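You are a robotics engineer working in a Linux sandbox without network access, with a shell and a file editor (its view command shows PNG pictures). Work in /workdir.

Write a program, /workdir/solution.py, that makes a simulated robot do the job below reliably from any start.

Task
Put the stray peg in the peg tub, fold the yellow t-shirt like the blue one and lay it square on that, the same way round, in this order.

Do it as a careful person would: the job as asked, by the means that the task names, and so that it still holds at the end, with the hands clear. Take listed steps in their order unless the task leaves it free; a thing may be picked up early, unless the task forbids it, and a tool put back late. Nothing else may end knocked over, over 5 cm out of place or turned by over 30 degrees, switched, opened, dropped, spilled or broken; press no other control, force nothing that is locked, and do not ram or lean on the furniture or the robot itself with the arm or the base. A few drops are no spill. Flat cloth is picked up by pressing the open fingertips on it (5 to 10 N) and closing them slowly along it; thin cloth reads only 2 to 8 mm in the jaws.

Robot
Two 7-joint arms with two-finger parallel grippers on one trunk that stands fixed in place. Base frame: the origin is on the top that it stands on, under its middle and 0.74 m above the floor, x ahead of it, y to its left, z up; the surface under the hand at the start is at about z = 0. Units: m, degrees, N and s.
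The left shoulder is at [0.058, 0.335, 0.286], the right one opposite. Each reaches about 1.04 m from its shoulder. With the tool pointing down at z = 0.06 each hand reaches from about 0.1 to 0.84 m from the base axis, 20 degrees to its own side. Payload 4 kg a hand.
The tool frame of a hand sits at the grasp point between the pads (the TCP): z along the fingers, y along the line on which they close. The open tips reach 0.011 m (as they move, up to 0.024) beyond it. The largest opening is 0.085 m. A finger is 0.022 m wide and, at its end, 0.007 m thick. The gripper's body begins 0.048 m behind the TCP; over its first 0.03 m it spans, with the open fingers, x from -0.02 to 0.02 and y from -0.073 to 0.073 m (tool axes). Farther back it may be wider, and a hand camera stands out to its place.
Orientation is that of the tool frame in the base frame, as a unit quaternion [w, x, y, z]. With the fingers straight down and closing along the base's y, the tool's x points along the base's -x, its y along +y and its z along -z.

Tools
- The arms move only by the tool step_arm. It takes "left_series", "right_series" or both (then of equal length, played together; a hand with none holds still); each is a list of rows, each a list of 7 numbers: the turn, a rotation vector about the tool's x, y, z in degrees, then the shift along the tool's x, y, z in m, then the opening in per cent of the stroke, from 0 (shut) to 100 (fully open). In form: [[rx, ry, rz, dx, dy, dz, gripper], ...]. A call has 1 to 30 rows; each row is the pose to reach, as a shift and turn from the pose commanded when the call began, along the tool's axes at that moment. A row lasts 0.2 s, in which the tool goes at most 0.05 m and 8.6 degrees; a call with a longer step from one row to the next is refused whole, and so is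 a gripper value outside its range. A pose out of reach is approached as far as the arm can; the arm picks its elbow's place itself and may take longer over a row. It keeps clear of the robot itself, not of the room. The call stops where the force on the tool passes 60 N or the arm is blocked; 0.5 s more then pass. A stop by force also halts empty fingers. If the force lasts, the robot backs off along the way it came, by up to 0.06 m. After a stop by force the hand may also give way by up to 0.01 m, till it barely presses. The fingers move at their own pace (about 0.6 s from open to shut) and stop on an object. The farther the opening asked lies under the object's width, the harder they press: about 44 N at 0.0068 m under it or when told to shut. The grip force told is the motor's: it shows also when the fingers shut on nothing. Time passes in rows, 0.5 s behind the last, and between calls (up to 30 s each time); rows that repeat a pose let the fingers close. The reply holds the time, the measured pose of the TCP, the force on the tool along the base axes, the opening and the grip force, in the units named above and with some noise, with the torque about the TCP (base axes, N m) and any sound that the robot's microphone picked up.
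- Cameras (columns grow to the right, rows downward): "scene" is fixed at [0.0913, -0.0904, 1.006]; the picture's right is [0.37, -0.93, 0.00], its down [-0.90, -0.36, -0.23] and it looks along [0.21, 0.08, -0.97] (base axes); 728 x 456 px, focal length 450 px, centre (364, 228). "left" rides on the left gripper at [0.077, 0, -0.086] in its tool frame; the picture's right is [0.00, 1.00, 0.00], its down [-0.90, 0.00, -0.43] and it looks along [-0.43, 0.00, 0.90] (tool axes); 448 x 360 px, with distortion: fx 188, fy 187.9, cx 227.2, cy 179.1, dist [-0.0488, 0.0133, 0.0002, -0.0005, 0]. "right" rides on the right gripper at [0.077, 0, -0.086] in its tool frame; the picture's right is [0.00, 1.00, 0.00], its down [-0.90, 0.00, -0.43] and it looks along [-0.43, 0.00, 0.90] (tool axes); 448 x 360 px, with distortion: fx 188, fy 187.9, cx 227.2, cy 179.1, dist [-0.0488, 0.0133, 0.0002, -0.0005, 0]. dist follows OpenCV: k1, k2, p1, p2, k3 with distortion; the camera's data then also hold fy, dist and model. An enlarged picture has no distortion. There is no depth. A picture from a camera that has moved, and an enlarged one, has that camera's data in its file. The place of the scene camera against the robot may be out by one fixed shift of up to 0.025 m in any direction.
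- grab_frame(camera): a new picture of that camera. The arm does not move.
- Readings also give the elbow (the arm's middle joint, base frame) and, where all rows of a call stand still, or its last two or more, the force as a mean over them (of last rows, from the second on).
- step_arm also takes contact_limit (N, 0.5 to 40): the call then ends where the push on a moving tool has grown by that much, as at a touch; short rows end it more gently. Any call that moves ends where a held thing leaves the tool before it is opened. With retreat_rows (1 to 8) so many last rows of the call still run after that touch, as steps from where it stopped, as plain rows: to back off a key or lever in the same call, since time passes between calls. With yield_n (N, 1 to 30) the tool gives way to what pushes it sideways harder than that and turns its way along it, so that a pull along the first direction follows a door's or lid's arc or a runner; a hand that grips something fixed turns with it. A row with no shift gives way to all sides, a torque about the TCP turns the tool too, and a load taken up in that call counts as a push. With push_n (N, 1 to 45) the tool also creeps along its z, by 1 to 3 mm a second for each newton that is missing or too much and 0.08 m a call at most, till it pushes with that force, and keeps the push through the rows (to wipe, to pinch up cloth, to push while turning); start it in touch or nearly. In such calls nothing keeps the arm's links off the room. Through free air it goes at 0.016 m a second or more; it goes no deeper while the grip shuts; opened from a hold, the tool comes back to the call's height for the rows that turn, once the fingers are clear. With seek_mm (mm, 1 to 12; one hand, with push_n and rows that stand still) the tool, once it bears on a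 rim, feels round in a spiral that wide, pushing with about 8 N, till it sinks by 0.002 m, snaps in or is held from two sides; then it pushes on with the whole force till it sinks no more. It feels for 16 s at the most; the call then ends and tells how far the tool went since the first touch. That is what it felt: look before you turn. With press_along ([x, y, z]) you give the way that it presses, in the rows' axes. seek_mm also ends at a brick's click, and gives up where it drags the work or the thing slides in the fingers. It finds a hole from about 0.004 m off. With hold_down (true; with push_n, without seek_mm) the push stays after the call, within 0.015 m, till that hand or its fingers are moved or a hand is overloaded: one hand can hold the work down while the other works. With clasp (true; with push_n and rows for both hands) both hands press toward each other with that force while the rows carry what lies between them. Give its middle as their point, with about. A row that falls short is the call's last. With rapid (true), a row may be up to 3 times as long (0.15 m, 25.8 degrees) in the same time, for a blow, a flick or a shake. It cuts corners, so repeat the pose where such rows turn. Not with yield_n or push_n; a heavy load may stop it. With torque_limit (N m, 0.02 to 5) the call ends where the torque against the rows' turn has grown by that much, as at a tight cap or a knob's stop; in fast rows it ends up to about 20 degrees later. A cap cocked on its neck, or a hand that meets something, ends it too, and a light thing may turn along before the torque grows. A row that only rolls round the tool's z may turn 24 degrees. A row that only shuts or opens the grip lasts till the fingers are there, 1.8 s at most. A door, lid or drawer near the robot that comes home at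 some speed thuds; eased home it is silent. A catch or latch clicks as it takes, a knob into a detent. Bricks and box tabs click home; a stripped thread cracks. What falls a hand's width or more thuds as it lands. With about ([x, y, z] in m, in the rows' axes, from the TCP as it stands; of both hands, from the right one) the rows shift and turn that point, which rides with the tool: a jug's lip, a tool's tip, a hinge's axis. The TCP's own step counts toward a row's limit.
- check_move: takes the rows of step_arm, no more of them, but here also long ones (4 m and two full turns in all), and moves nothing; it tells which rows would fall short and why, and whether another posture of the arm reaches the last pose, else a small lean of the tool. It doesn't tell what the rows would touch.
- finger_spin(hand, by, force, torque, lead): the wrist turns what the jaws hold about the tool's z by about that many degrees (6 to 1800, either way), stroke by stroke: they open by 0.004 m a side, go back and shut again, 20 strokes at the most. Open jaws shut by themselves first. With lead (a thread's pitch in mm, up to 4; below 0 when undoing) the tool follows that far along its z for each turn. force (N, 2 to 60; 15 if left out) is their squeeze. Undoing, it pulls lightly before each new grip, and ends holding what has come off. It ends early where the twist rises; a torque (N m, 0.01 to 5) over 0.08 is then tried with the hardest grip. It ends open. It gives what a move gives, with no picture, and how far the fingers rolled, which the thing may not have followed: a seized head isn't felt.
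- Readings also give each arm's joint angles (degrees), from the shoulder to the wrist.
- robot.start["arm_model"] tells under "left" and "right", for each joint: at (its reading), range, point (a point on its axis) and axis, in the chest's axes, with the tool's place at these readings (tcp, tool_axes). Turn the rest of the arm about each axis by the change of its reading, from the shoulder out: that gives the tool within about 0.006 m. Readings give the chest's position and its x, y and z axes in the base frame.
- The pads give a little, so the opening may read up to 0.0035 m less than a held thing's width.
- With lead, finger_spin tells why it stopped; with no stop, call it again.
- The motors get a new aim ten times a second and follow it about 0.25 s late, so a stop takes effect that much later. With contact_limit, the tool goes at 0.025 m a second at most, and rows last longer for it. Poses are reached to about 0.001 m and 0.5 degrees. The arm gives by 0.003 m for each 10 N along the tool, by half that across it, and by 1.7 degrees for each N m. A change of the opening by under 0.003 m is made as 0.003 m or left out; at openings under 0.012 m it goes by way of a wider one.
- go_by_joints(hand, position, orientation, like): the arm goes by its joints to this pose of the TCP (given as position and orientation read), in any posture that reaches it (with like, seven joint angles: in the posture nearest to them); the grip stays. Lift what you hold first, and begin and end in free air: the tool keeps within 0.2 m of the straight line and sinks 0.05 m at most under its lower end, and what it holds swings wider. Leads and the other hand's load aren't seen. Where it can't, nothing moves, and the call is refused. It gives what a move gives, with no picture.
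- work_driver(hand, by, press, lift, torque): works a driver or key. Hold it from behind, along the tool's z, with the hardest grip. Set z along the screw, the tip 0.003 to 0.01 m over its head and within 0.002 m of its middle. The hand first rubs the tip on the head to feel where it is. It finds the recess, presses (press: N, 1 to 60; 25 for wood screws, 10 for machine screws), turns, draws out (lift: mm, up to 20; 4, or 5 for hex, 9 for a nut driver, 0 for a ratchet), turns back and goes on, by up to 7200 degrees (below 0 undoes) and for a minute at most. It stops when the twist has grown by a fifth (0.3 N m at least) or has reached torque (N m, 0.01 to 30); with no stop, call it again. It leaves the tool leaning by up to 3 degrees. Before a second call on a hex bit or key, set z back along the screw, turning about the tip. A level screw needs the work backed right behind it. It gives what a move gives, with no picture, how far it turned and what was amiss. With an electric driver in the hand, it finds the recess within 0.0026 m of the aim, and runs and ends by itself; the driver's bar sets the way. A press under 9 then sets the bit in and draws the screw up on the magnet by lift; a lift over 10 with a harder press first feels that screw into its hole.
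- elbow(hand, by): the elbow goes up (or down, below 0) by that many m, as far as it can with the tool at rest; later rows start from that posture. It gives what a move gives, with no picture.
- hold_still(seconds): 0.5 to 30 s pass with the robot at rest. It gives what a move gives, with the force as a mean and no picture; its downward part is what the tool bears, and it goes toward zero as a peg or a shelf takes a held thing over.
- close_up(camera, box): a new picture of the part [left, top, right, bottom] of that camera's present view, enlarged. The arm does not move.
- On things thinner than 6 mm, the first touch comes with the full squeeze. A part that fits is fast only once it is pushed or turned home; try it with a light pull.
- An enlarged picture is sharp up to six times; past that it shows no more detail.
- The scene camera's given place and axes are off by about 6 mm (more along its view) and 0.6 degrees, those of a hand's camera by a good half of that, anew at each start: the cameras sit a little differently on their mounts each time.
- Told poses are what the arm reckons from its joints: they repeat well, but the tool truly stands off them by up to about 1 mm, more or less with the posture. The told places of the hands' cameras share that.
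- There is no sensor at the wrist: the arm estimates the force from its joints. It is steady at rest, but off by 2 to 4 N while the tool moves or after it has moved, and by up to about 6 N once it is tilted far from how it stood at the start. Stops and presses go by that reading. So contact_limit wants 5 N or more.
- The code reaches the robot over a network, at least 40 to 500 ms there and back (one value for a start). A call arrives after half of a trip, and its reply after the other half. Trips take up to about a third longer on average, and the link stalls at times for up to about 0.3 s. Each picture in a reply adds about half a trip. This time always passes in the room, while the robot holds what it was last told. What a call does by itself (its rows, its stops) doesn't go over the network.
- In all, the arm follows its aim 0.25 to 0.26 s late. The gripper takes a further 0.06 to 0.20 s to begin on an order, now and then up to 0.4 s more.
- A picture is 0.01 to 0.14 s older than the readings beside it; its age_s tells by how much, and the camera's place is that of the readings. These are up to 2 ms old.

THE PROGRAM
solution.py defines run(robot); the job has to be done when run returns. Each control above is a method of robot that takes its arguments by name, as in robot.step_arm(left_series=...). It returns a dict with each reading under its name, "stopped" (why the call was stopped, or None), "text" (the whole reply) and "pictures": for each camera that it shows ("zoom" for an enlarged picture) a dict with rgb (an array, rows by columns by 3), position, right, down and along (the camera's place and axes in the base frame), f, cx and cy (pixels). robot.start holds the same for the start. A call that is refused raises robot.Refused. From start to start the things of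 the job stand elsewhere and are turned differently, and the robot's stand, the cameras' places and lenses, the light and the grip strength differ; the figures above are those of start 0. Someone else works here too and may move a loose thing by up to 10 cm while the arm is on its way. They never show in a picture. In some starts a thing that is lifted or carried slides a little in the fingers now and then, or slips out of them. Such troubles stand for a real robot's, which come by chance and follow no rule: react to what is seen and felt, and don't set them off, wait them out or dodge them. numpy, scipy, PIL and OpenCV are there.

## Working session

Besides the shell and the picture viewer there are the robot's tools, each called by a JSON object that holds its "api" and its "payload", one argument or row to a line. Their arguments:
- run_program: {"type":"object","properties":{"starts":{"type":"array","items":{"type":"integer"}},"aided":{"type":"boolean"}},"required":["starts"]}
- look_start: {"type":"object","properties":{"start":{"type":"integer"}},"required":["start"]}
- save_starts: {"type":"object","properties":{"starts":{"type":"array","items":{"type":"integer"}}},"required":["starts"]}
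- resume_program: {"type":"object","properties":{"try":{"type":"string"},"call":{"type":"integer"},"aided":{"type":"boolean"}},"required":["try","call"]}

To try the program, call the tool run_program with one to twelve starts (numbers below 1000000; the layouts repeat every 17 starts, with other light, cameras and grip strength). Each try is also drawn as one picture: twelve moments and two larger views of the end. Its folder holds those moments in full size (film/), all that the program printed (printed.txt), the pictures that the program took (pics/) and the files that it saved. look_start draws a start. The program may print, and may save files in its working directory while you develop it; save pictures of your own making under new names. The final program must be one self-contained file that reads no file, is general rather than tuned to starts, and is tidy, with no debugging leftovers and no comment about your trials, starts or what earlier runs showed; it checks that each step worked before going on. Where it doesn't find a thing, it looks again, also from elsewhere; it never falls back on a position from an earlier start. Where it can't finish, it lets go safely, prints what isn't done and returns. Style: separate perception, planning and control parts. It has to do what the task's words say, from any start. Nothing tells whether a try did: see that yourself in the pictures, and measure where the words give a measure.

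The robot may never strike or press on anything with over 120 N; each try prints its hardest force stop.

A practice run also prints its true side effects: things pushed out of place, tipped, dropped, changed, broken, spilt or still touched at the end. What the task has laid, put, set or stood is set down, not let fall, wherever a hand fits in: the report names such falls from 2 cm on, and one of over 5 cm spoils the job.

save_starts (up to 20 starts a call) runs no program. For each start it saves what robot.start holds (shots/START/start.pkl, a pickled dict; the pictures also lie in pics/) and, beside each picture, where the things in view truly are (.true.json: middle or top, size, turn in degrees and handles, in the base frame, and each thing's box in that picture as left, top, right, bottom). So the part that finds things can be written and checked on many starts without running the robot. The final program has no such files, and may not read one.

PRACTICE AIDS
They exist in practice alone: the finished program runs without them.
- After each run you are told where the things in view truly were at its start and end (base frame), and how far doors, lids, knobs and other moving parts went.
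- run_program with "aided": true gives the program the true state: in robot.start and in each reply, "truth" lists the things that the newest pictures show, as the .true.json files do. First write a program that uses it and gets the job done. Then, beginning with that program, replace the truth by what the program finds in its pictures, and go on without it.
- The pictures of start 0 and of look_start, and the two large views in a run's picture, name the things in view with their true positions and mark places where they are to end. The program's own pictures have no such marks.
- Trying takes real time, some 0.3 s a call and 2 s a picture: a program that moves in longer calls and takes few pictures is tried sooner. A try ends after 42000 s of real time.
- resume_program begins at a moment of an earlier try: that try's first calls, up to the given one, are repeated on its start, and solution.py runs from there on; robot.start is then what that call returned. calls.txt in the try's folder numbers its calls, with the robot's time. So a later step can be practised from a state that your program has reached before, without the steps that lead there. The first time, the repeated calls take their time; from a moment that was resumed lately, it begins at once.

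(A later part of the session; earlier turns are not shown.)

View /workdir/pics/a.png

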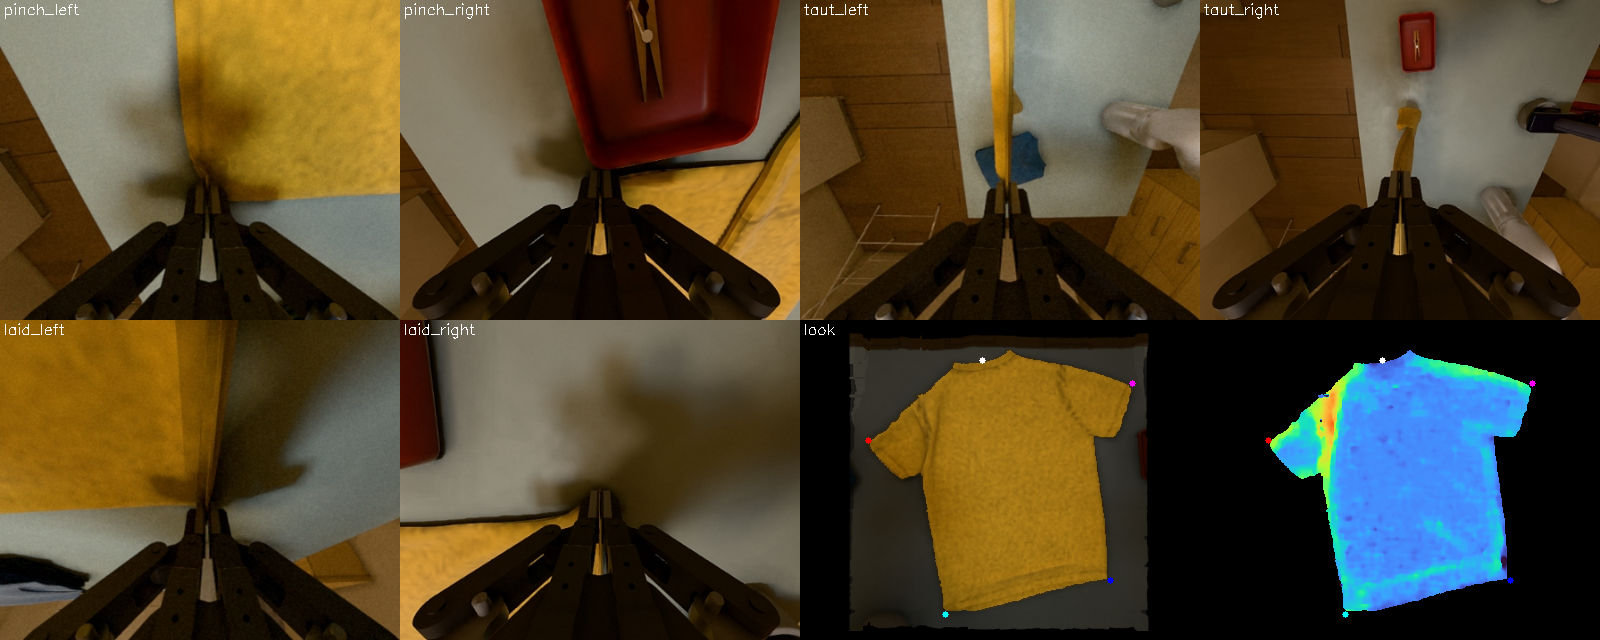

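```bash
cd /workdir && wc -l src/* && cat /tmp/o.py && cat src/00_head.py src/10_camera.py
```

```text
   171 src/00_head.py
   135 src/10_camera.py
   193 src/11_relief.py
   130 src/12_things.py
   270 src/13_shirt.py
   110 src/20_reach.py
   243 src/21_spread.py
   115 src/22_fold.py
   150 src/30_control.py
    32 src/31_eyes.py
   183 src/40_job.py
   265 src/41_cloth.py
    52 src/dbg.py
  2049 total
TWIST=0; SLACK=0.018; BITE=0.019
def hem_spots(relief, corners):
    hem = Strip.of(relief, Frame(corners[0].xy, bearing(left_of(corners[1].xy - corners[0].xy))))
    spots = []
    for corner, sign in zip(corners, (1, -1)):
        across = hem.local(corner.xy)[1]
        along = np.clip(hem.ends(across - 0.018 * sign)[0], -0.02, 0.005) + BITE - PINCH_GAP / 2
        spots.append(Spot(hem.world((along, across)), hem.axes[0]))
    return spots
"""Put the stray peg in its tub, then fold the yellow t-shirt like the blue one and lay it on that.

Parts: geometry, perception, planning, control, and the job itself. Units are metres and degrees,
in the robot's base frame.
"""
import itertools
from dataclasses import dataclass, replace
from functools import cached_property

import cv2
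import numpy as np
from scipy import ndimage
from scipy.optimize import least_squares, minimize
from scipy.spatial.distance import cdist
from scipy.spatial.transform import Rotation


# ======================================================================================
# Geometry
# ======================================================================================

HANDS = ("left", "right")
OTHER = {"left": "right", "right": "left"}
OUTWARD = {"left": 1, "right": -1}
SHOULDER = {"left": np.array([0.06, 0.335, 0.286]), "right": np.array([0.06, -0.335, 0.286])}
STANDS = np.array([[0, 0, 0.048], [0.06, 0.335, 0.055], [0.06, -0.335, 0.055]])  # x, y and radius
UPPER_ARM, FOREARM, HAND_LENGTH = 0.421, 0.314, 0.31
STROKE = 0.085


class Failure(Exception):
    """The job cannot go on."""


def vec(*values):
    return np.array(values, float)


def at(xy, z):
    return vec(xy[0], xy[1], z)


def length(v):
    return np.linalg.norm(v, axis=-1)


def unit(v):
    return np.asarray(v, float) / np.maximum(length(v), 1e-9)[..., None]


def wrap(angle):
    return (angle + 180) % 360 - 180


def bearing(v):
    return float(np.degrees(np.arctan2(v[1], v[0])))


def heading(angle):
    return vec(np.cos(np.radians(angle)), np.sin(np.radians(angle)))


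def left_of(v):
    return vec(-v[1], v[0])


def excess(x):
    return np.maximum(x, 0)


def from_robot(points):
    """Distance of places on the table from the robot's stands."""
    return (length(points[..., None, :] - STANDS[:, :2]) - STANDS[:, 2]).min(-1)


@dataclass
class Frame:
    """A place on the table with a direction; local coordinates are (ahead, to the left)."""
    origin: np.ndarray
    angle: float

    @property
    def axes(self):
        return np.array([heading(self.angle), heading(self.angle + 90)])

    def world(self, local):
        return self.origin + np.asarray(local) @ self.axes

    def local(self, world):
        return (np.asarray(world) - self.origin) @ self.axes.T


@dataclass
class Box(Frame):
    """A rectangular thing on the table; size is (along its direction, across it)."""
    size: np.ndarray
    top: float = 0.0

    def distance(self, points):
        """Distance of points from the outline, below zero inside."""
        d = np.abs(self.local(points)) - self.size / 2
        return length(excess(d)) + np.minimum(d.max(-1), 0)


def same_place(a, b):
    return length(a.origin - b.origin) < 0.012 and abs(wrap(2 * (a.angle - b.angle))) < 20


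@dataclass
class Pose:
    """A hand's pose. side is the bearing of its camera from the TCP; lean is the tilt of the
    fingers from straight down, as a vector toward where their tips point."""
    p: np.ndarray
    side: float
    lean: np.ndarray
    gap: float

    @property
    def rotation(self):
        return tilt(self.lean) * Rotation.from_euler("xz", [180, self.side], degrees=True)

    def toward(self, other, t):
        return Pose(self.p + (other.p - self.p) * t, self.side + (other.side - self.side) * t,
                    self.lean + (other.lean - self.lean) * t, other.gap)


def tilt(lean):
    return Rotation.from_rotvec(lean @ vec([0, -1, 0], [1, 0, 0]), degrees=True)


def finger_axis(lean):
    angle = np.radians(length(lean))[..., None]
    return np.concatenate([np.radians(lean) * np.sinc(angle / np.pi), -np.cos(angle)], -1)


def arm_points(hand, p, lean):
    """Elbow and wrist of an arm that holds its elbow high."""
    wrist = p - HAND_LENGTH * finger_axis(lean)
    span = length(wrist - SHOULDER[hand])[..., None]
    along = (wrist - SHOULDER[hand]) / span
    cosine = np.clip((UPPER_ARM ** 2 + span ** 2 - FOREARM ** 2) / (2 * UPPER_ARM * span), -1, 1)
    up = unit(vec(0, 0, 1) - along[..., 2:] * along)
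    return SHOULDER[hand] + UPPER_ARM * (cosine * along + np.sqrt(1 - cosine ** 2) * up), wrist


def arm_strain(hand, p, lean):
    """Zero where the arm reaches the pose with ease, else a measure of how far it is from that."""
    elbow, wrist = arm_points(hand, p, lean)
    span = length(wrist - SHOULDER[hand])
    bend = np.degrees(np.arccos(np.clip((unit(wrist - elbow) * finger_axis(lean)).sum(-1), -1, 1)))
    cramped = excess(0.28 - span) + excess(span - 0.715) + excess(-0.08 - elbow[..., 0])
    if hand == "right":
        cramped = cramped + excess(np.minimum(-0.365, p[..., 1] - 0.02) - elbow[..., 1])
    return 200 * cramped + excess(bend - 106) + excess(22 - bend)


LEANS = np.array([v for v in itertools.product(np.arange(-72.0, 73, 2), repeat=2) if np.hypot(*v) <= 72])


def easy_lean(hand, p, wish=(0, 0)):
    """The lean nearest to the wish with which the arm reaches p."""
    wish = np.array(wish, float)
    if arm_strain(hand, p, wish) == 0:
        return wish
    return LEANS[np.argmin(20 * arm_strain(hand, p, LEANS) + length(LEANS - wish))]


def neutral_side(hand, p, lean):
    """The side in the middle of the wrist's range of roll."""
    out = p - HAND_LENGTH * finger_axis(lean) - SHOULDER[hand]
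    return np.degrees(np.arctan2(out[..., 1], out[..., 0]))


# ======================================================================================
# Perception: cameras
# ======================================================================================

@dataclass
class View:
    """A picture of a hand's camera; axes holds the picture's right, down and along."""
    hand: str
    rgb: np.ndarray
    position: np.ndarray
    axes: np.ndarray
    focal: np.ndarray
    centre: np.ndarray
    distortion: np.ndarray

    @classmethod
    def of(cls, hand, picture):
        axes = np.array([picture[k] for k in ("right", "down", "along")], float)
        return cls(hand, np.asarray(picture["rgb"]), np.array(picture["position"], float), axes,
                   vec(picture["f"], picture.get("fy", picture["f"])), vec(picture["cx"], picture["cy"]),
                   np.array(picture.get("dist", np.zeros(5)), float))

    def balanced(self, gains):
        return replace(self, rgb=np.minimum(self.rgb * gains, 255).astype("f4"))

    def corrected(self, mounting):
        """The view once its camera's mounting error (a shift and a turn) is allowed for."""
        error = mounting[self.hand]
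        return replace(self, position=self.position + error[:3] @ self.axes,
                       axes=Rotation.from_rotvec(error[3:], degrees=True).as_matrix() @ self.axes)

    def project(self, points):
        q = (points - self.position) @ self.axes.T
        xy = q[..., :2] / np.maximum(q[..., 2:], 1e-3)
        if self.distortion.any():
            k1, k2, p1, p2, k3 = self.distortion
            r = np.minimum((xy * xy).sum(-1, keepdims=True), 4)
            xy = xy * (1 + r * (k1 + r * (k2 + r * k3)) + 2 * (xy @ vec(p2, p1))[..., None]) + r * vec(p2, p1)
        return xy * self.focal + self.centre

    def sample(self, image, points):
        """What the image, or a map made of it, holds where the points show."""
        return cv2.remap(image, self.project(points).astype("f4"), None, cv2.INTER_CUBIC)

    def shows(self, points):
        """Which points lie in the picture and above the part of it that the fingers hide."""
        pixel, q = self.project(points), (points - self.position) @ self.axes.T
        inside = (pixel > 1).all(-1) & (pixel < vec(*self.rgb.shape[1::-1]) - 2).all(-1)
        return inside & (q[..., 1] < 0.13 * q[..., 2])


@dataclass
class Grid:
    """A raster over the table, seen from above with x up and y to the left."""
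    corner: np.ndarray
    shape: tuple
    cell: float

    @classmethod
    def over(cls, low, high, cell):
        return cls(np.array(high, float), tuple(np.ceil(np.subtract(high, low) / cell).astype(int)), cell)

    def place(self, index):
        return self.corner - self.cell * np.asarray(index, float)

    def index(self, xy):
        return (self.corner - np.asarray(xy)) / self.cell

    @cached_property
    def cells(self):
        return self.place(np.moveaxis(np.indices(self.shape), 0, -1))

    def points(self, z=0.0):
        return np.dstack([self.cells, np.full(self.shape, z)])

    def read(self, image, xy):
        index = np.moveaxis(self.index(xy), -1, 0)
        return ndimage.map_coordinates(image.astype("f4", copy=False), index, order=1, mode="nearest")


def log_grey(rgb):
    return np.log(rgb.astype("f4") @ np.array([0.5, 0.4, 0.1], "f4") + 10)


def blur(image, sigma):
    return cv2.GaussianBlur(np.asarray(image, "f4"), (0, 0), sigma)


def spots(view, grid, z):
    """Distinctive spots of a view: their rays in the camera's axes, rough places and descriptors."""
    points = grid.points(z)
    grey = view.sample(log_grey(view.rgb), points)
    colours = Colours(np.clip(view.sample(view.rgb, points), 0, 255))
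    seen = morph(view.shows(points), cv2.MORPH_ERODE, 7) & morph(~colours.grey, cv2.MORPH_OPEN, 2)
    detail = blur(grey, 0.8) - blur(grey, 8)
    detail = np.clip(128 + 45 * detail / np.sqrt(blur(detail ** 2, 10) + 0.04 ** 2), 0, 255)
    found, descriptors = cv2.SIFT_create(contrastThreshold=0.03).detectAndCompute(detail.astype("u1"), seen.astype("u1"))
    if len(found) < 2:
        return None
    places = grid.place([k.pt[::-1] for k in found])
    rays = unit(np.c_[places, np.full(len(places), z)] - view.position) @ view.axes.T
    return rays, places, descriptors


def calibrate(views, grid):
    """Both cameras' mounting errors: those with which rays to the same spots meet best."""
    found = [spots(v, grid, 0.02) for v in views]
    pairs = []
    for i, j in itertools.combinations([k for k, f in enumerate(found) if f], 2):
        (rays_i, places_i, marks_i), (rays_j, places_j, marks_j) = found[i], found[j]
        if length(views[i].position - views[j].position) < 0.05:
            continue
        near = (length(places_i[:, None] - places_j) < 0.05).astype("u1")
        matches = [m for m in cv2.BFMatcher().knnMatch(marks_i, marks_j, 2, mask=near) if len(m) == 2]
        good = [a for a, b in matches if a.distance < min(0.75 * b.distance, 260)]
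        if len(good) >= 5:
            pairs.append((i, j, rays_i[[m.queryIdx for m in good]], rays_j[[m.trainIdx for m in good]]))
    spread = vec(0.0035, 0.0035, 0.0045, 0.3, 0.3, 0.3)

    def mounting(x):
        return dict(zip(HANDS, x.reshape(2, 6) * spread))

    def misses(x):
        fixed = [v.corrected(mounting(x)) for v in views]
        return np.concatenate([[]] + [unit(np.cross(a @ fixed[i].axes, b @ fixed[j].axes))
                                      @ (fixed[i].position - fixed[j].position) for i, j, a, b in pairs])

    x = np.zeros(12)
    for scale in (0.008, 0.004, 0.002, 0.001, 0.001, 0.001):
        weights = 1 / (1 + (misses(x) / scale) ** 2) / (2 * scale)
        x = least_squares(lambda y: np.r_[weights * misses(y), y], x, method="lm").x
    log('calib', [(i, j, len(a)) for i, j, a, b in pairs], np.round(x, 1), 'inl', (abs(misses(x)) < .0015).sum(), len(misses(x)), np.median(abs(misses(x))))  # DBG
    return mounting(x)
```

```bash
cd /workdir && cat src/20_reach.py src/21_spread.py
```

```text
# ======================================================================================
# Planning: where the hands fit
# ======================================================================================

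HAND_BALLS = np.array([[0, 0.02, -0.015, 0.02], [0, -0.02, -0.015, 0.02], [0, 0.036, -0.06, 0.028],
                       [0, -0.036, -0.06, 0.028], [0.078, 0, -0.092, 0.028], [0, 0, -0.12, 0.043],
                       [0, 0, -0.18, 0.046], [0, 0, -0.24, 0.048], [0, 0, -0.3, 0.052]])  # tool frame
RADII = np.r_[HAND_BALLS[:, 3], np.full(5, 0.055), np.full(5, 0.062)]
ROLL_RANGE = 158
LOOK_SPACING = 0.15
COARSE_LEANS = LEANS[(LEANS % 6 == 0).all(1) & (length(LEANS) <= 60)]


@dataclass
class Layout:
    """What stands on the table and has to be kept clear of."""
    table: Box
    tub: Box
    pile: Box

    @property
    def edge(self):
        return self.table.origin[0] + self.table.size[0] / 2

    def from_things(self, points):
        return np.minimum(self.tub.distance(points), self.pile.distance(points))


def balls(hand, pose):
    """Centres of balls that cover a hand, its forearm and its upper arm; the pose may hold many leans."""
    elbow, wrist = arm_points(hand, pose.p, pose.lean)
    held = pose.p + HAND_BALLS[:, :3] @ np.swapaxes(pose.rotation.as_matrix(), -1, -2)
    links = [np.linspace(a, b, 6, axis=-2)[..., 1:, :] for a, b in ((wrist, elbow), (elbow, SHOULDER[hand]))]
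    return np.concatenate([held, *links], -2)


def room_between(poses):
    """The distance between the two arms at these poses; with many leans, for each pair of them."""
    a, b = (balls(h, poses[h]) for h in HANDS)
    gaps = cdist(a.reshape(-1, 3), b.reshape(-1, 3)).reshape(-1, len(RADII), *b.shape[:-1])
    return np.squeeze((np.moveaxis(gaps, 1, -2) - RADII[:, None] - RADII).min((-2, -1)))


def awkwardness(hand, pose):
    """Zero for a pose that suits the arm and is clear of the stands and the table; about 1 where it fails."""
    centres = balls(hand, pose)[..., :-5, :]
    room = from_robot(centres[..., :2]) - RADII[:-5] + excess(centres[..., 2] - 0.36)
    room = np.minimum(room.min(-1) - 0.013, (centres[..., 2:, 2] - RADII[2:-5]).min(-1) - 0.015)
    roll = np.abs(pose.side - neutral_side(hand, pose.p, pose.lean))
    return (arm_strain(hand, pose.p, pose.lean) / 4 + excess(0.008 - room) / 0.008
            + excess(roll - ROLL_RANGE + 12) / 12)


def crowding(poses):
    """Zero where the arms are well clear of each other; about 1 where they would meet."""
    return excess(0.027 - room_between(poses)) / 0.02


def paired(poses, pinching=False):
    """Both hands' poses with leans near their own, at which both arms are at ease and clear of each
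    other; and what that costs. While pinching, a lean along the closing line costs more."""
    options, costs = {}, {}
    for hand, q in poses.items():
        leans = np.vstack([q.lean, COARSE_LEANS])
        away = length(leans - q.lean)
        cost = away / 150 + (away / 45) ** 2 + 3 * awkwardness(hand, replace(q, lean=leans))
        cost += pinching * np.abs(leans @ heading(q.side + 90)) / 20
        best = np.argsort(cost)[:90]
        options[hand], costs[hand] = replace(q, lean=leans[best]), cost[best]
    total = costs["left"][:, None] + costs["right"] + 3 * crowding(options)
    chosen = np.unravel_index(total.argmin(), total.shape)
    return {h: replace(poses[h], lean=options[h].lean[k]) for h, k in zip(HANDS, chosen)}, float(total.min())


def grasp_poses(hand, p, closing, gap):
    """Both ways to stand at p with the fingers closing along a bearing, as upright as there is room
    for; each with a cost. A lean along the closing line lifts one fingertip, so it costs more."""
    leans = LEANS[length(LEANS) <= 50]
    neutral = neutral_side(hand, p, vec(0, 0))
    ways = []
    for side in neutral + wrap(closing + vec(90, -90) - neutral):
        cost = (length(leans) / 150 + (length(leans) / 45) ** 2 + np.abs(leans @ heading(closing)) / 20
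                + 3 * awkwardness(hand, Pose(p, side, leans, gap)))
        ways.append((cost.min(), Pose(p, side, leans[np.argmin(cost)], gap)))
    return ways


def around(spot, reach):
    """The low and the high corner of a square zone of the table."""
    return np.asarray(spot, float) + vec([-reach], [reach])


def viewpoints(zone):
    """Poses of both hands, side by side, from which their cameras show a zone with most to spare."""
    x, z, pitch, roll = (g.ravel() for g in np.meshgrid(np.arange(0.28, 0.53, 0.02), np.arange(0.42, 0.57, 0.02),
                                                        np.arange(-20.0, 13, 2), (0.0, 6, 12)))
    sine, cosine = np.sin(np.radians(pitch)), np.cos(np.radians(pitch))
    eye_x, eye_z = x + 0.077 * cosine - 0.086 * sine, z + 0.077 * sine + 0.086 * cosine
    near, far = (eye_x + eye_z * np.tan(np.radians(pitch + limit)) for limit in (-32.5, 18))
    spare = np.minimum(np.minimum(zone[0, 0] - near, far - zone[1, 0]), 0.06)
    cost = -10 * spare + np.abs(z - 0.48) + np.abs(pitch) / 100 + np.abs(x - 0.38) / 4 + roll / 60
    poses = {}
    for hand in HANDS:
        y = np.clip(zone[:, 1].mean(), 0.06, 0.3) + OUTWARD[hand] * LOOK_SPACING
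        p, lean = np.stack([x, np.full_like(x, y), z], -1), np.stack([pitch, -OUTWARD[hand] * roll], -1)
        best = np.argmin(cost + arm_strain(hand, p, lean))
        poses[hand] = Pose(p[best], 0.0, lean[best], STROKE)
    return poses


# ======================================================================================
# Planning: spreading the shirt
# ======================================================================================

PINCH_GAP, TIP_ON_TABLE = 0.045, 0.0235
HANG_HEIGHT = 0.46
SLACK = 0.045
TWIST = 1
SLEEVE_ODDS, SHAPE_WEIGHTS, PLACE_WEIGHTS = -1.9, vec(3.4, -19, 6.5, 1.2, 2.2), vec(1.6, -4.1, 6.8, 2.1, 2)


def hanging_length(span):
    """About how far the shirt hangs down from hands that hold it stretched this far apart."""
    return float(np.clip(0.57 - 0.53 * span, 0.3, 0.5))


def footprint(span, sideways):
    """Points that cover the shirt once it is laid, from the hands on."""
    by_hem = abs(span - HEM_WIDTH) < 0.025 and not sideways
    ahead = np.linspace(0, 1, 9)[:, None]
    widths = (span / 2, max(0.15, 0.4 * span), 0.23 if by_hem else 0.16, 0.13)
    across = np.interp(ahead, (0, 0.5, 0.75, 1), widths) * np.linspace(-1, 1, 7)
    long = min(hanging_length(span), 0.27 if sideways else 0.4 if span > 0.27 else 0.33)
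    return np.stack(np.broadcast_arrays(ahead * long, across), -1).reshape(-1, 2)


def laying_place(layout, span, hands, sideways):
    """Where the hands end a lay: the frame's direction points from them along the shirt."""
    angles = (-90, 90) if sideways else np.arange(-35, 36, 5)
    x, y, angle = (g.reshape(-1, 1) for g in np.meshgrid(np.arange(0.11, 0.42, 0.01), np.arange(-0.2, 0.3, 0.01),
                                                          np.radians(angles)))

    def placed(points):
        return np.stack([x + points[:, 0] * np.cos(angle) - points[:, 1] * np.sin(angle),
                         y + points[:, 0] * np.sin(angle) + points[:, 1] * np.cos(angle)], -1)

    cloth, tips = placed(footprint(span, sideways)), placed(np.array([(0, OUTWARD[h] * span / 2) for h in hands]))
    from_shoulders = np.minimum(*(length(tips - SHOULDER[h][:2]) for h in HANDS))
    cost = ((excess(0.05 - layout.from_things(cloth)) ** 2).sum(1) * 900
            + (excess(0.02 - from_robot(cloth)) ** 2).sum(1) * 2000
            + (excess(cloth[..., 0] - layout.edge + 0.03) ** 2).sum(1) * 50
            + excess(0.05 - layout.from_things(tips)).sum(1) * 150
            + excess(0.085 - from_robot(tips)).sum(1) * 150
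            + (excess(0.12 - tips[..., 0]) + excess(tips[..., 0] - layout.edge + 0.03)).sum(1) * 60
            + (excess(0.25 - from_shoulders) ** 2).sum(1) * 40
            + 2.5 * angle[:, 0] ** 2 + 2 * np.abs(y[:, 0] - 0.06) - 2 * x[:, 0])
    best = np.argmin(cost)
    return Frame(vec(x[best, 0], y[best, 0]), float(np.degrees(angle[best, 0])))


def laying_path(layout, place, span, sideways):
    """How far ahead of their end place, and how high, the hands go in a lay. What finds no room is
    let down in a heap: at the free end in a sideways lay, else at the held end."""
    long = hanging_length(span)
    top = min(HANG_HEIGHT + 0.02, long + 0.07)
    if sideways:
        return [(0.2, top), (0.21, 0.36), (0.17, 0.19), (0.05, 0.06), (0, 0.031)]
    start = long + 0.055 if span > 0.27 else np.clip(layout.edge + 0.02 - place.origin[0], 0.38, long + 0.055)
    rest = max(0.0, long + 0.04 - start)
    return [(start, top), (start, long + 0.03), (0.55 * start, 0.6 * long + rest / 2), (0.05, 0.06 + rest), (0, 0.031)]


def can_pinch(layout, spot):
    """Whether the open fingers fit there, clear of other things unless they are above them."""
    fingers = spot.xy + np.outer((-1, 0, 1), spot.inward) * (PINCH_GAP / 2 + 0.018)
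    return (spot.base > 0 or layout.from_things(fingers).min() > 0.014) and from_robot(fingers).min() > 0.014


def turned(spot, angle, deeper=0.0):
    """The spot with the fingers closing along another line, and moved into the cloth."""
    return replace(spot, xy=spot.xy + deeper * spot.inward, inward=heading(bearing(spot.inward) + angle))


def pinchable(layout, seen, spots, reach=0.045):
    """For each spot, the nearest pinch on the outline for which there is room; None if one has none."""
    found = []
    for spot in spots:
        if layout.pile.distance(spot.xy) < 0.015 and seen.relief.grid.read(seen.relief.height, spot.xy[None]) > 0.02:
            found.append(replace(turned(spot, 0, 0.008), base=layout.pile.top + 0.005))
            continue
        options = [(length(s.xy - spot.xy) + deeper + abs(angle) / 6000, s, angle, deeper)
                   for s in [spot] + seen.spots[::2] if length(s.xy - spot.xy) < reach
                   for angle, deeper in ((0, 0), (0, 0.008), (45, 0.004), (-45, 0.004), (80, 0.01), (-80, 0.01))]
        options = (turned(*option[1:]) for option in sorted(options, key=lambda option: option[0]))
        found.append(next((s for s in options if can_pinch(layout, s)), None))
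    return found if all(found) else None


@dataclass
class Pinch(Pose):
    """The pose in which a pinch begins, and the direction from it into the cloth. The inner finger
    stays where it is set down, and the outer one comes to it."""
    inward: np.ndarray

    @property
    def end(self):
        return self.p + at(self.inward * self.gap / 2, 0.002)


def pinch_poses(hand, spot, gap=PINCH_GAP):
    ways = grasp_poses(hand, at(spot.xy, TIP_ON_TABLE + spot.base), bearing(spot.inward), gap)
    return [(cost, Pinch(q.p, q.side, q.lean, q.gap, spot.inward)) for cost, q in ways]


@dataclass
class Hold:
    """Poses in which both hands pinch, how far the line between them then has to turn, the hands' sides
    after that, each hand's chance to have a sleeve, and, if known, whether the shirt will be laid face up."""
    pinches: dict
    turn: float
    sides: dict
    cost: float
    sleeves: dict
    kind: str = "corners"
    face_up: bool = None


@dataclass
class Laid:
    """How the shirt was last laid down: where, from what kind of hold, how often so in a row, with the
    hands how far apart, and what was known of that hold."""
    place: Frame = None
    kind: str = None
    times: int = 0
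    span: float = 0.0
    sleeves: dict = None
    face_up: bool = None


def corner_places(seen, laid):
    """What the last lay tells about each corner. Of a shirt that hung from a sleeve and the hem, the
    other sleeve lies farthest, and toward the hand that had the hem."""
    if laid.place is None or laid.kind == "turn":
        return np.zeros((len(seen.corners), 5))
    places = laid.place.local([spot.xy for spot in seen.corners])
    far = laid.place.local(seen.farthest(heading(laid.place.angle)).xy)
    by_hand = {h: np.exp(-(length(places - (0, OUTWARD[h] * laid.span / 2)) / 0.07) ** 2) for h in laid.sleeves}
    held, wide = sum(by_hand.values()), laid.span > 0.4
    return np.c_[np.exp(-(length(places - far) / 0.07) ** 2) * (laid.span > 0.33), held,
                 sum(by_hand[h] * chance for h, chance in laid.sleeves.items()),
                 wide * held * np.sign(places[:, 1]) * np.clip(-far[1] / 0.08, -1, 1), wide * held * (far[0] - 0.25) * 10]


def rated_corners(seen, laid):
    """The corners, each with its chance to be a sleeve's end."""
    odds = SLEEVE_ODDS + corner_shapes(seen.relief, seen.corners) @ SHAPE_WEIGHTS + corner_places(seen, laid) @ PLACE_WEIGHTS
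    return [replace(spot, sleeve=chance) for spot, chance in zip(seen.corners, 1 / (1 + np.exp(-odds)))]


def plan_hold(left, right, overturned=False):
    """How the hands pinch their spots so that they can then be lifted side by side. Where a hem is to be
    laid the other way up, the hands also twist inward, which turns its edge over along with the rest."""
    turn = wrap(90 - bearing(left.xy - right.xy))
    span = length(left.xy - right.xy)
    twists = {h: -OUTWARD[h] * TWIST * overturned * np.clip(110 - wrap(-OUTWARD[h] * (bearing(s.inward) + turn) - 90), 0, 130)
              for h, s in zip(HANDS, (left, right))}
    holds = []
    for pair in itertools.product(pinch_poses("left", left), pinch_poses("right", right)):
        poses = {h: way[1] for h, way in zip(HANDS, pair)}
        sides = {h: q.side + turn + twists[h] for h, q in poses.items()}
        hung = {h: Pose(vec(0.4, 0.08 + OUTWARD[h] * span / 2, 0.2), sides[h], vec(0, 0), 0) for h in HANDS}
        cost = (sum(way[0] for way in pair) + 5 * (crowding(poses) + crowding(hung)) + (turn / 105) ** 4
                + sum(excess(abs(sides[h] + 20 * OUTWARD[h]) - 120) / 60 for h in HANDS))
        holds.append(Hold(poses, turn, sides, float(cost), {"left": left.sleeve, "right": right.sleeve}))
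    return min(holds, key=lambda hold: hold.cost)


def easier_hold(a, b):
    return min(plan_hold(a, b), plan_hold(b, a), key=lambda hold: hold.cost)


def hem_spots(relief, corners):
    """Pinches at the hem's corners that close along it and take only its very edge, so that no cuff
    is left to flop over when it is stretched."""
    hem = Strip.of(relief, Frame(corners[0].xy, bearing(left_of(corners[1].xy - corners[0].xy))))
    spots = []
    for corner, sign in zip(corners, (1, -1)):
        across = hem.local(corner.xy)[1]
        along = np.clip(hem.ends(across - 0.018 * sign)[0], -0.02, 0.005)
        spots.append(Spot(hem.world((along, across)), -sign * hem.axes[1]))
    return spots


def hem_holds(hem, face_up):
    """The hold at the hem after which the shirt lies face down; else one to turn it half way there."""
    same_way, overturned = plan_hold(*hem), plan_hold(*hem[::-1], overturned=True)
    if face_up is None:
        return [replace(min(same_way, overturned, key=lambda hold: hold.cost), kind="hem")]
    down, up = (overturned, same_way) if face_up else (same_way, overturned)
    return [replace(down, kind="hem"), replace(up, kind="turn")]


def sleeve_holds(sleeves, face_up):
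    """Holds at the sleeves; first the one after which the shirt lies ready for a hold at the hem."""
    left, right = (replace(spot, sleeve=0.8) for spot in (sleeves[::-1] if face_up else sleeves))
    return [replace(plan_hold(left, right), kind="sleeves", face_up=True),
            replace(plan_hold(right, left), kind="sleeves", face_up=False)]


def corner_holds(spots, laid):
    """Holds at pairs of corners, those most likely to be both sleeves first. The ends just let go of
    are not both taken again, and after every third hold in vain neither is."""
    def merit(a, b):
        again = sum(laid.place.local([a.xy, b.xy])[:, 0] < 0.06) if laid.place else 0
        return (np.log((a.sleeve + 0.003) * (b.sleeve + 0.003)) - 30 * excess(0.26 - length(a.xy - b.xy))
                - 4 * (again == 2) - 4 * again * (laid.kind == "corners" and laid.times % 4 == 0))

    pairs = sorted(itertools.combinations(spots, 2), key=lambda pair: -merit(*pair))[:8]
    holds = [(easier_hold(*pair), merit(*pair)) for pair in pairs]
    return [hold for hold, _ in sorted(holds, key=lambda option: 0.15 * option[0].cost ** 2 - option[1])]


def hem_to_hold(seen, laid):
    """The hem's corners if they are known well enough, first the left one as seen from the hem toward
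    the collar; and whether the shirt lies face up, if that is known."""
    misfit = seen.fit.misfit
    if laid.kind == "turn":
        ends = [spot_near(seen.spots, laid.place.world((0, OUTWARD[h] * HEM_WIDTH / 2)), 0.05) for h in HANDS]
        return ends if all(ends) else seen.likely_hem(), True
    if laid.span > 0.4 and seen.far_hem(laid.place):
        return seen.far_hem(laid.place), seen.face_up or laid.face_up
    tries = 2 if misfit < 0.0085 else 1
    if misfit > 0.0125 or seen.relief.area < 0.112 or (laid.kind == "hem" and laid.times >= tries):
        return None, None
    return seen.landmarks("hem", 0.045) if misfit < 0.011 else seen.likely_hem(), seen.face_up


def spreading_holds(layout, seen, laid):
    """The holds worth trying, best first. A hold at the hem leaves the shirt flat; one at the sleeves
    squares its front with its back and bares the hem; any other opens it up."""
    hem, face_up = hem_to_hold(seen, laid)
    hem = hem and pinchable(layout, seen, hem_spots(seen.relief, hem))
    if hem:
        yield from (hold for hold in hem_holds(hem, face_up) if hold.cost < 4)
    sleeves = seen.fit.misfit < 0.0125 and seen.relief.area > 0.112 and seen.landmarks("sleeve", 0.08)
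    sleeves = sleeves and pinchable(layout, seen, sleeves)
    if sleeves:
        yield from (hold for hold in sleeve_holds(sleeves, seen.face_up) if hold.cost < 4)
    corners = [replace(found[0], sleeve=spot.sleeve) for spot in rated_corners(seen, laid)
               for found in [pinchable(layout, seen, [spot], 0.025)] if found]
    yield from corner_holds(corners, laid)
```

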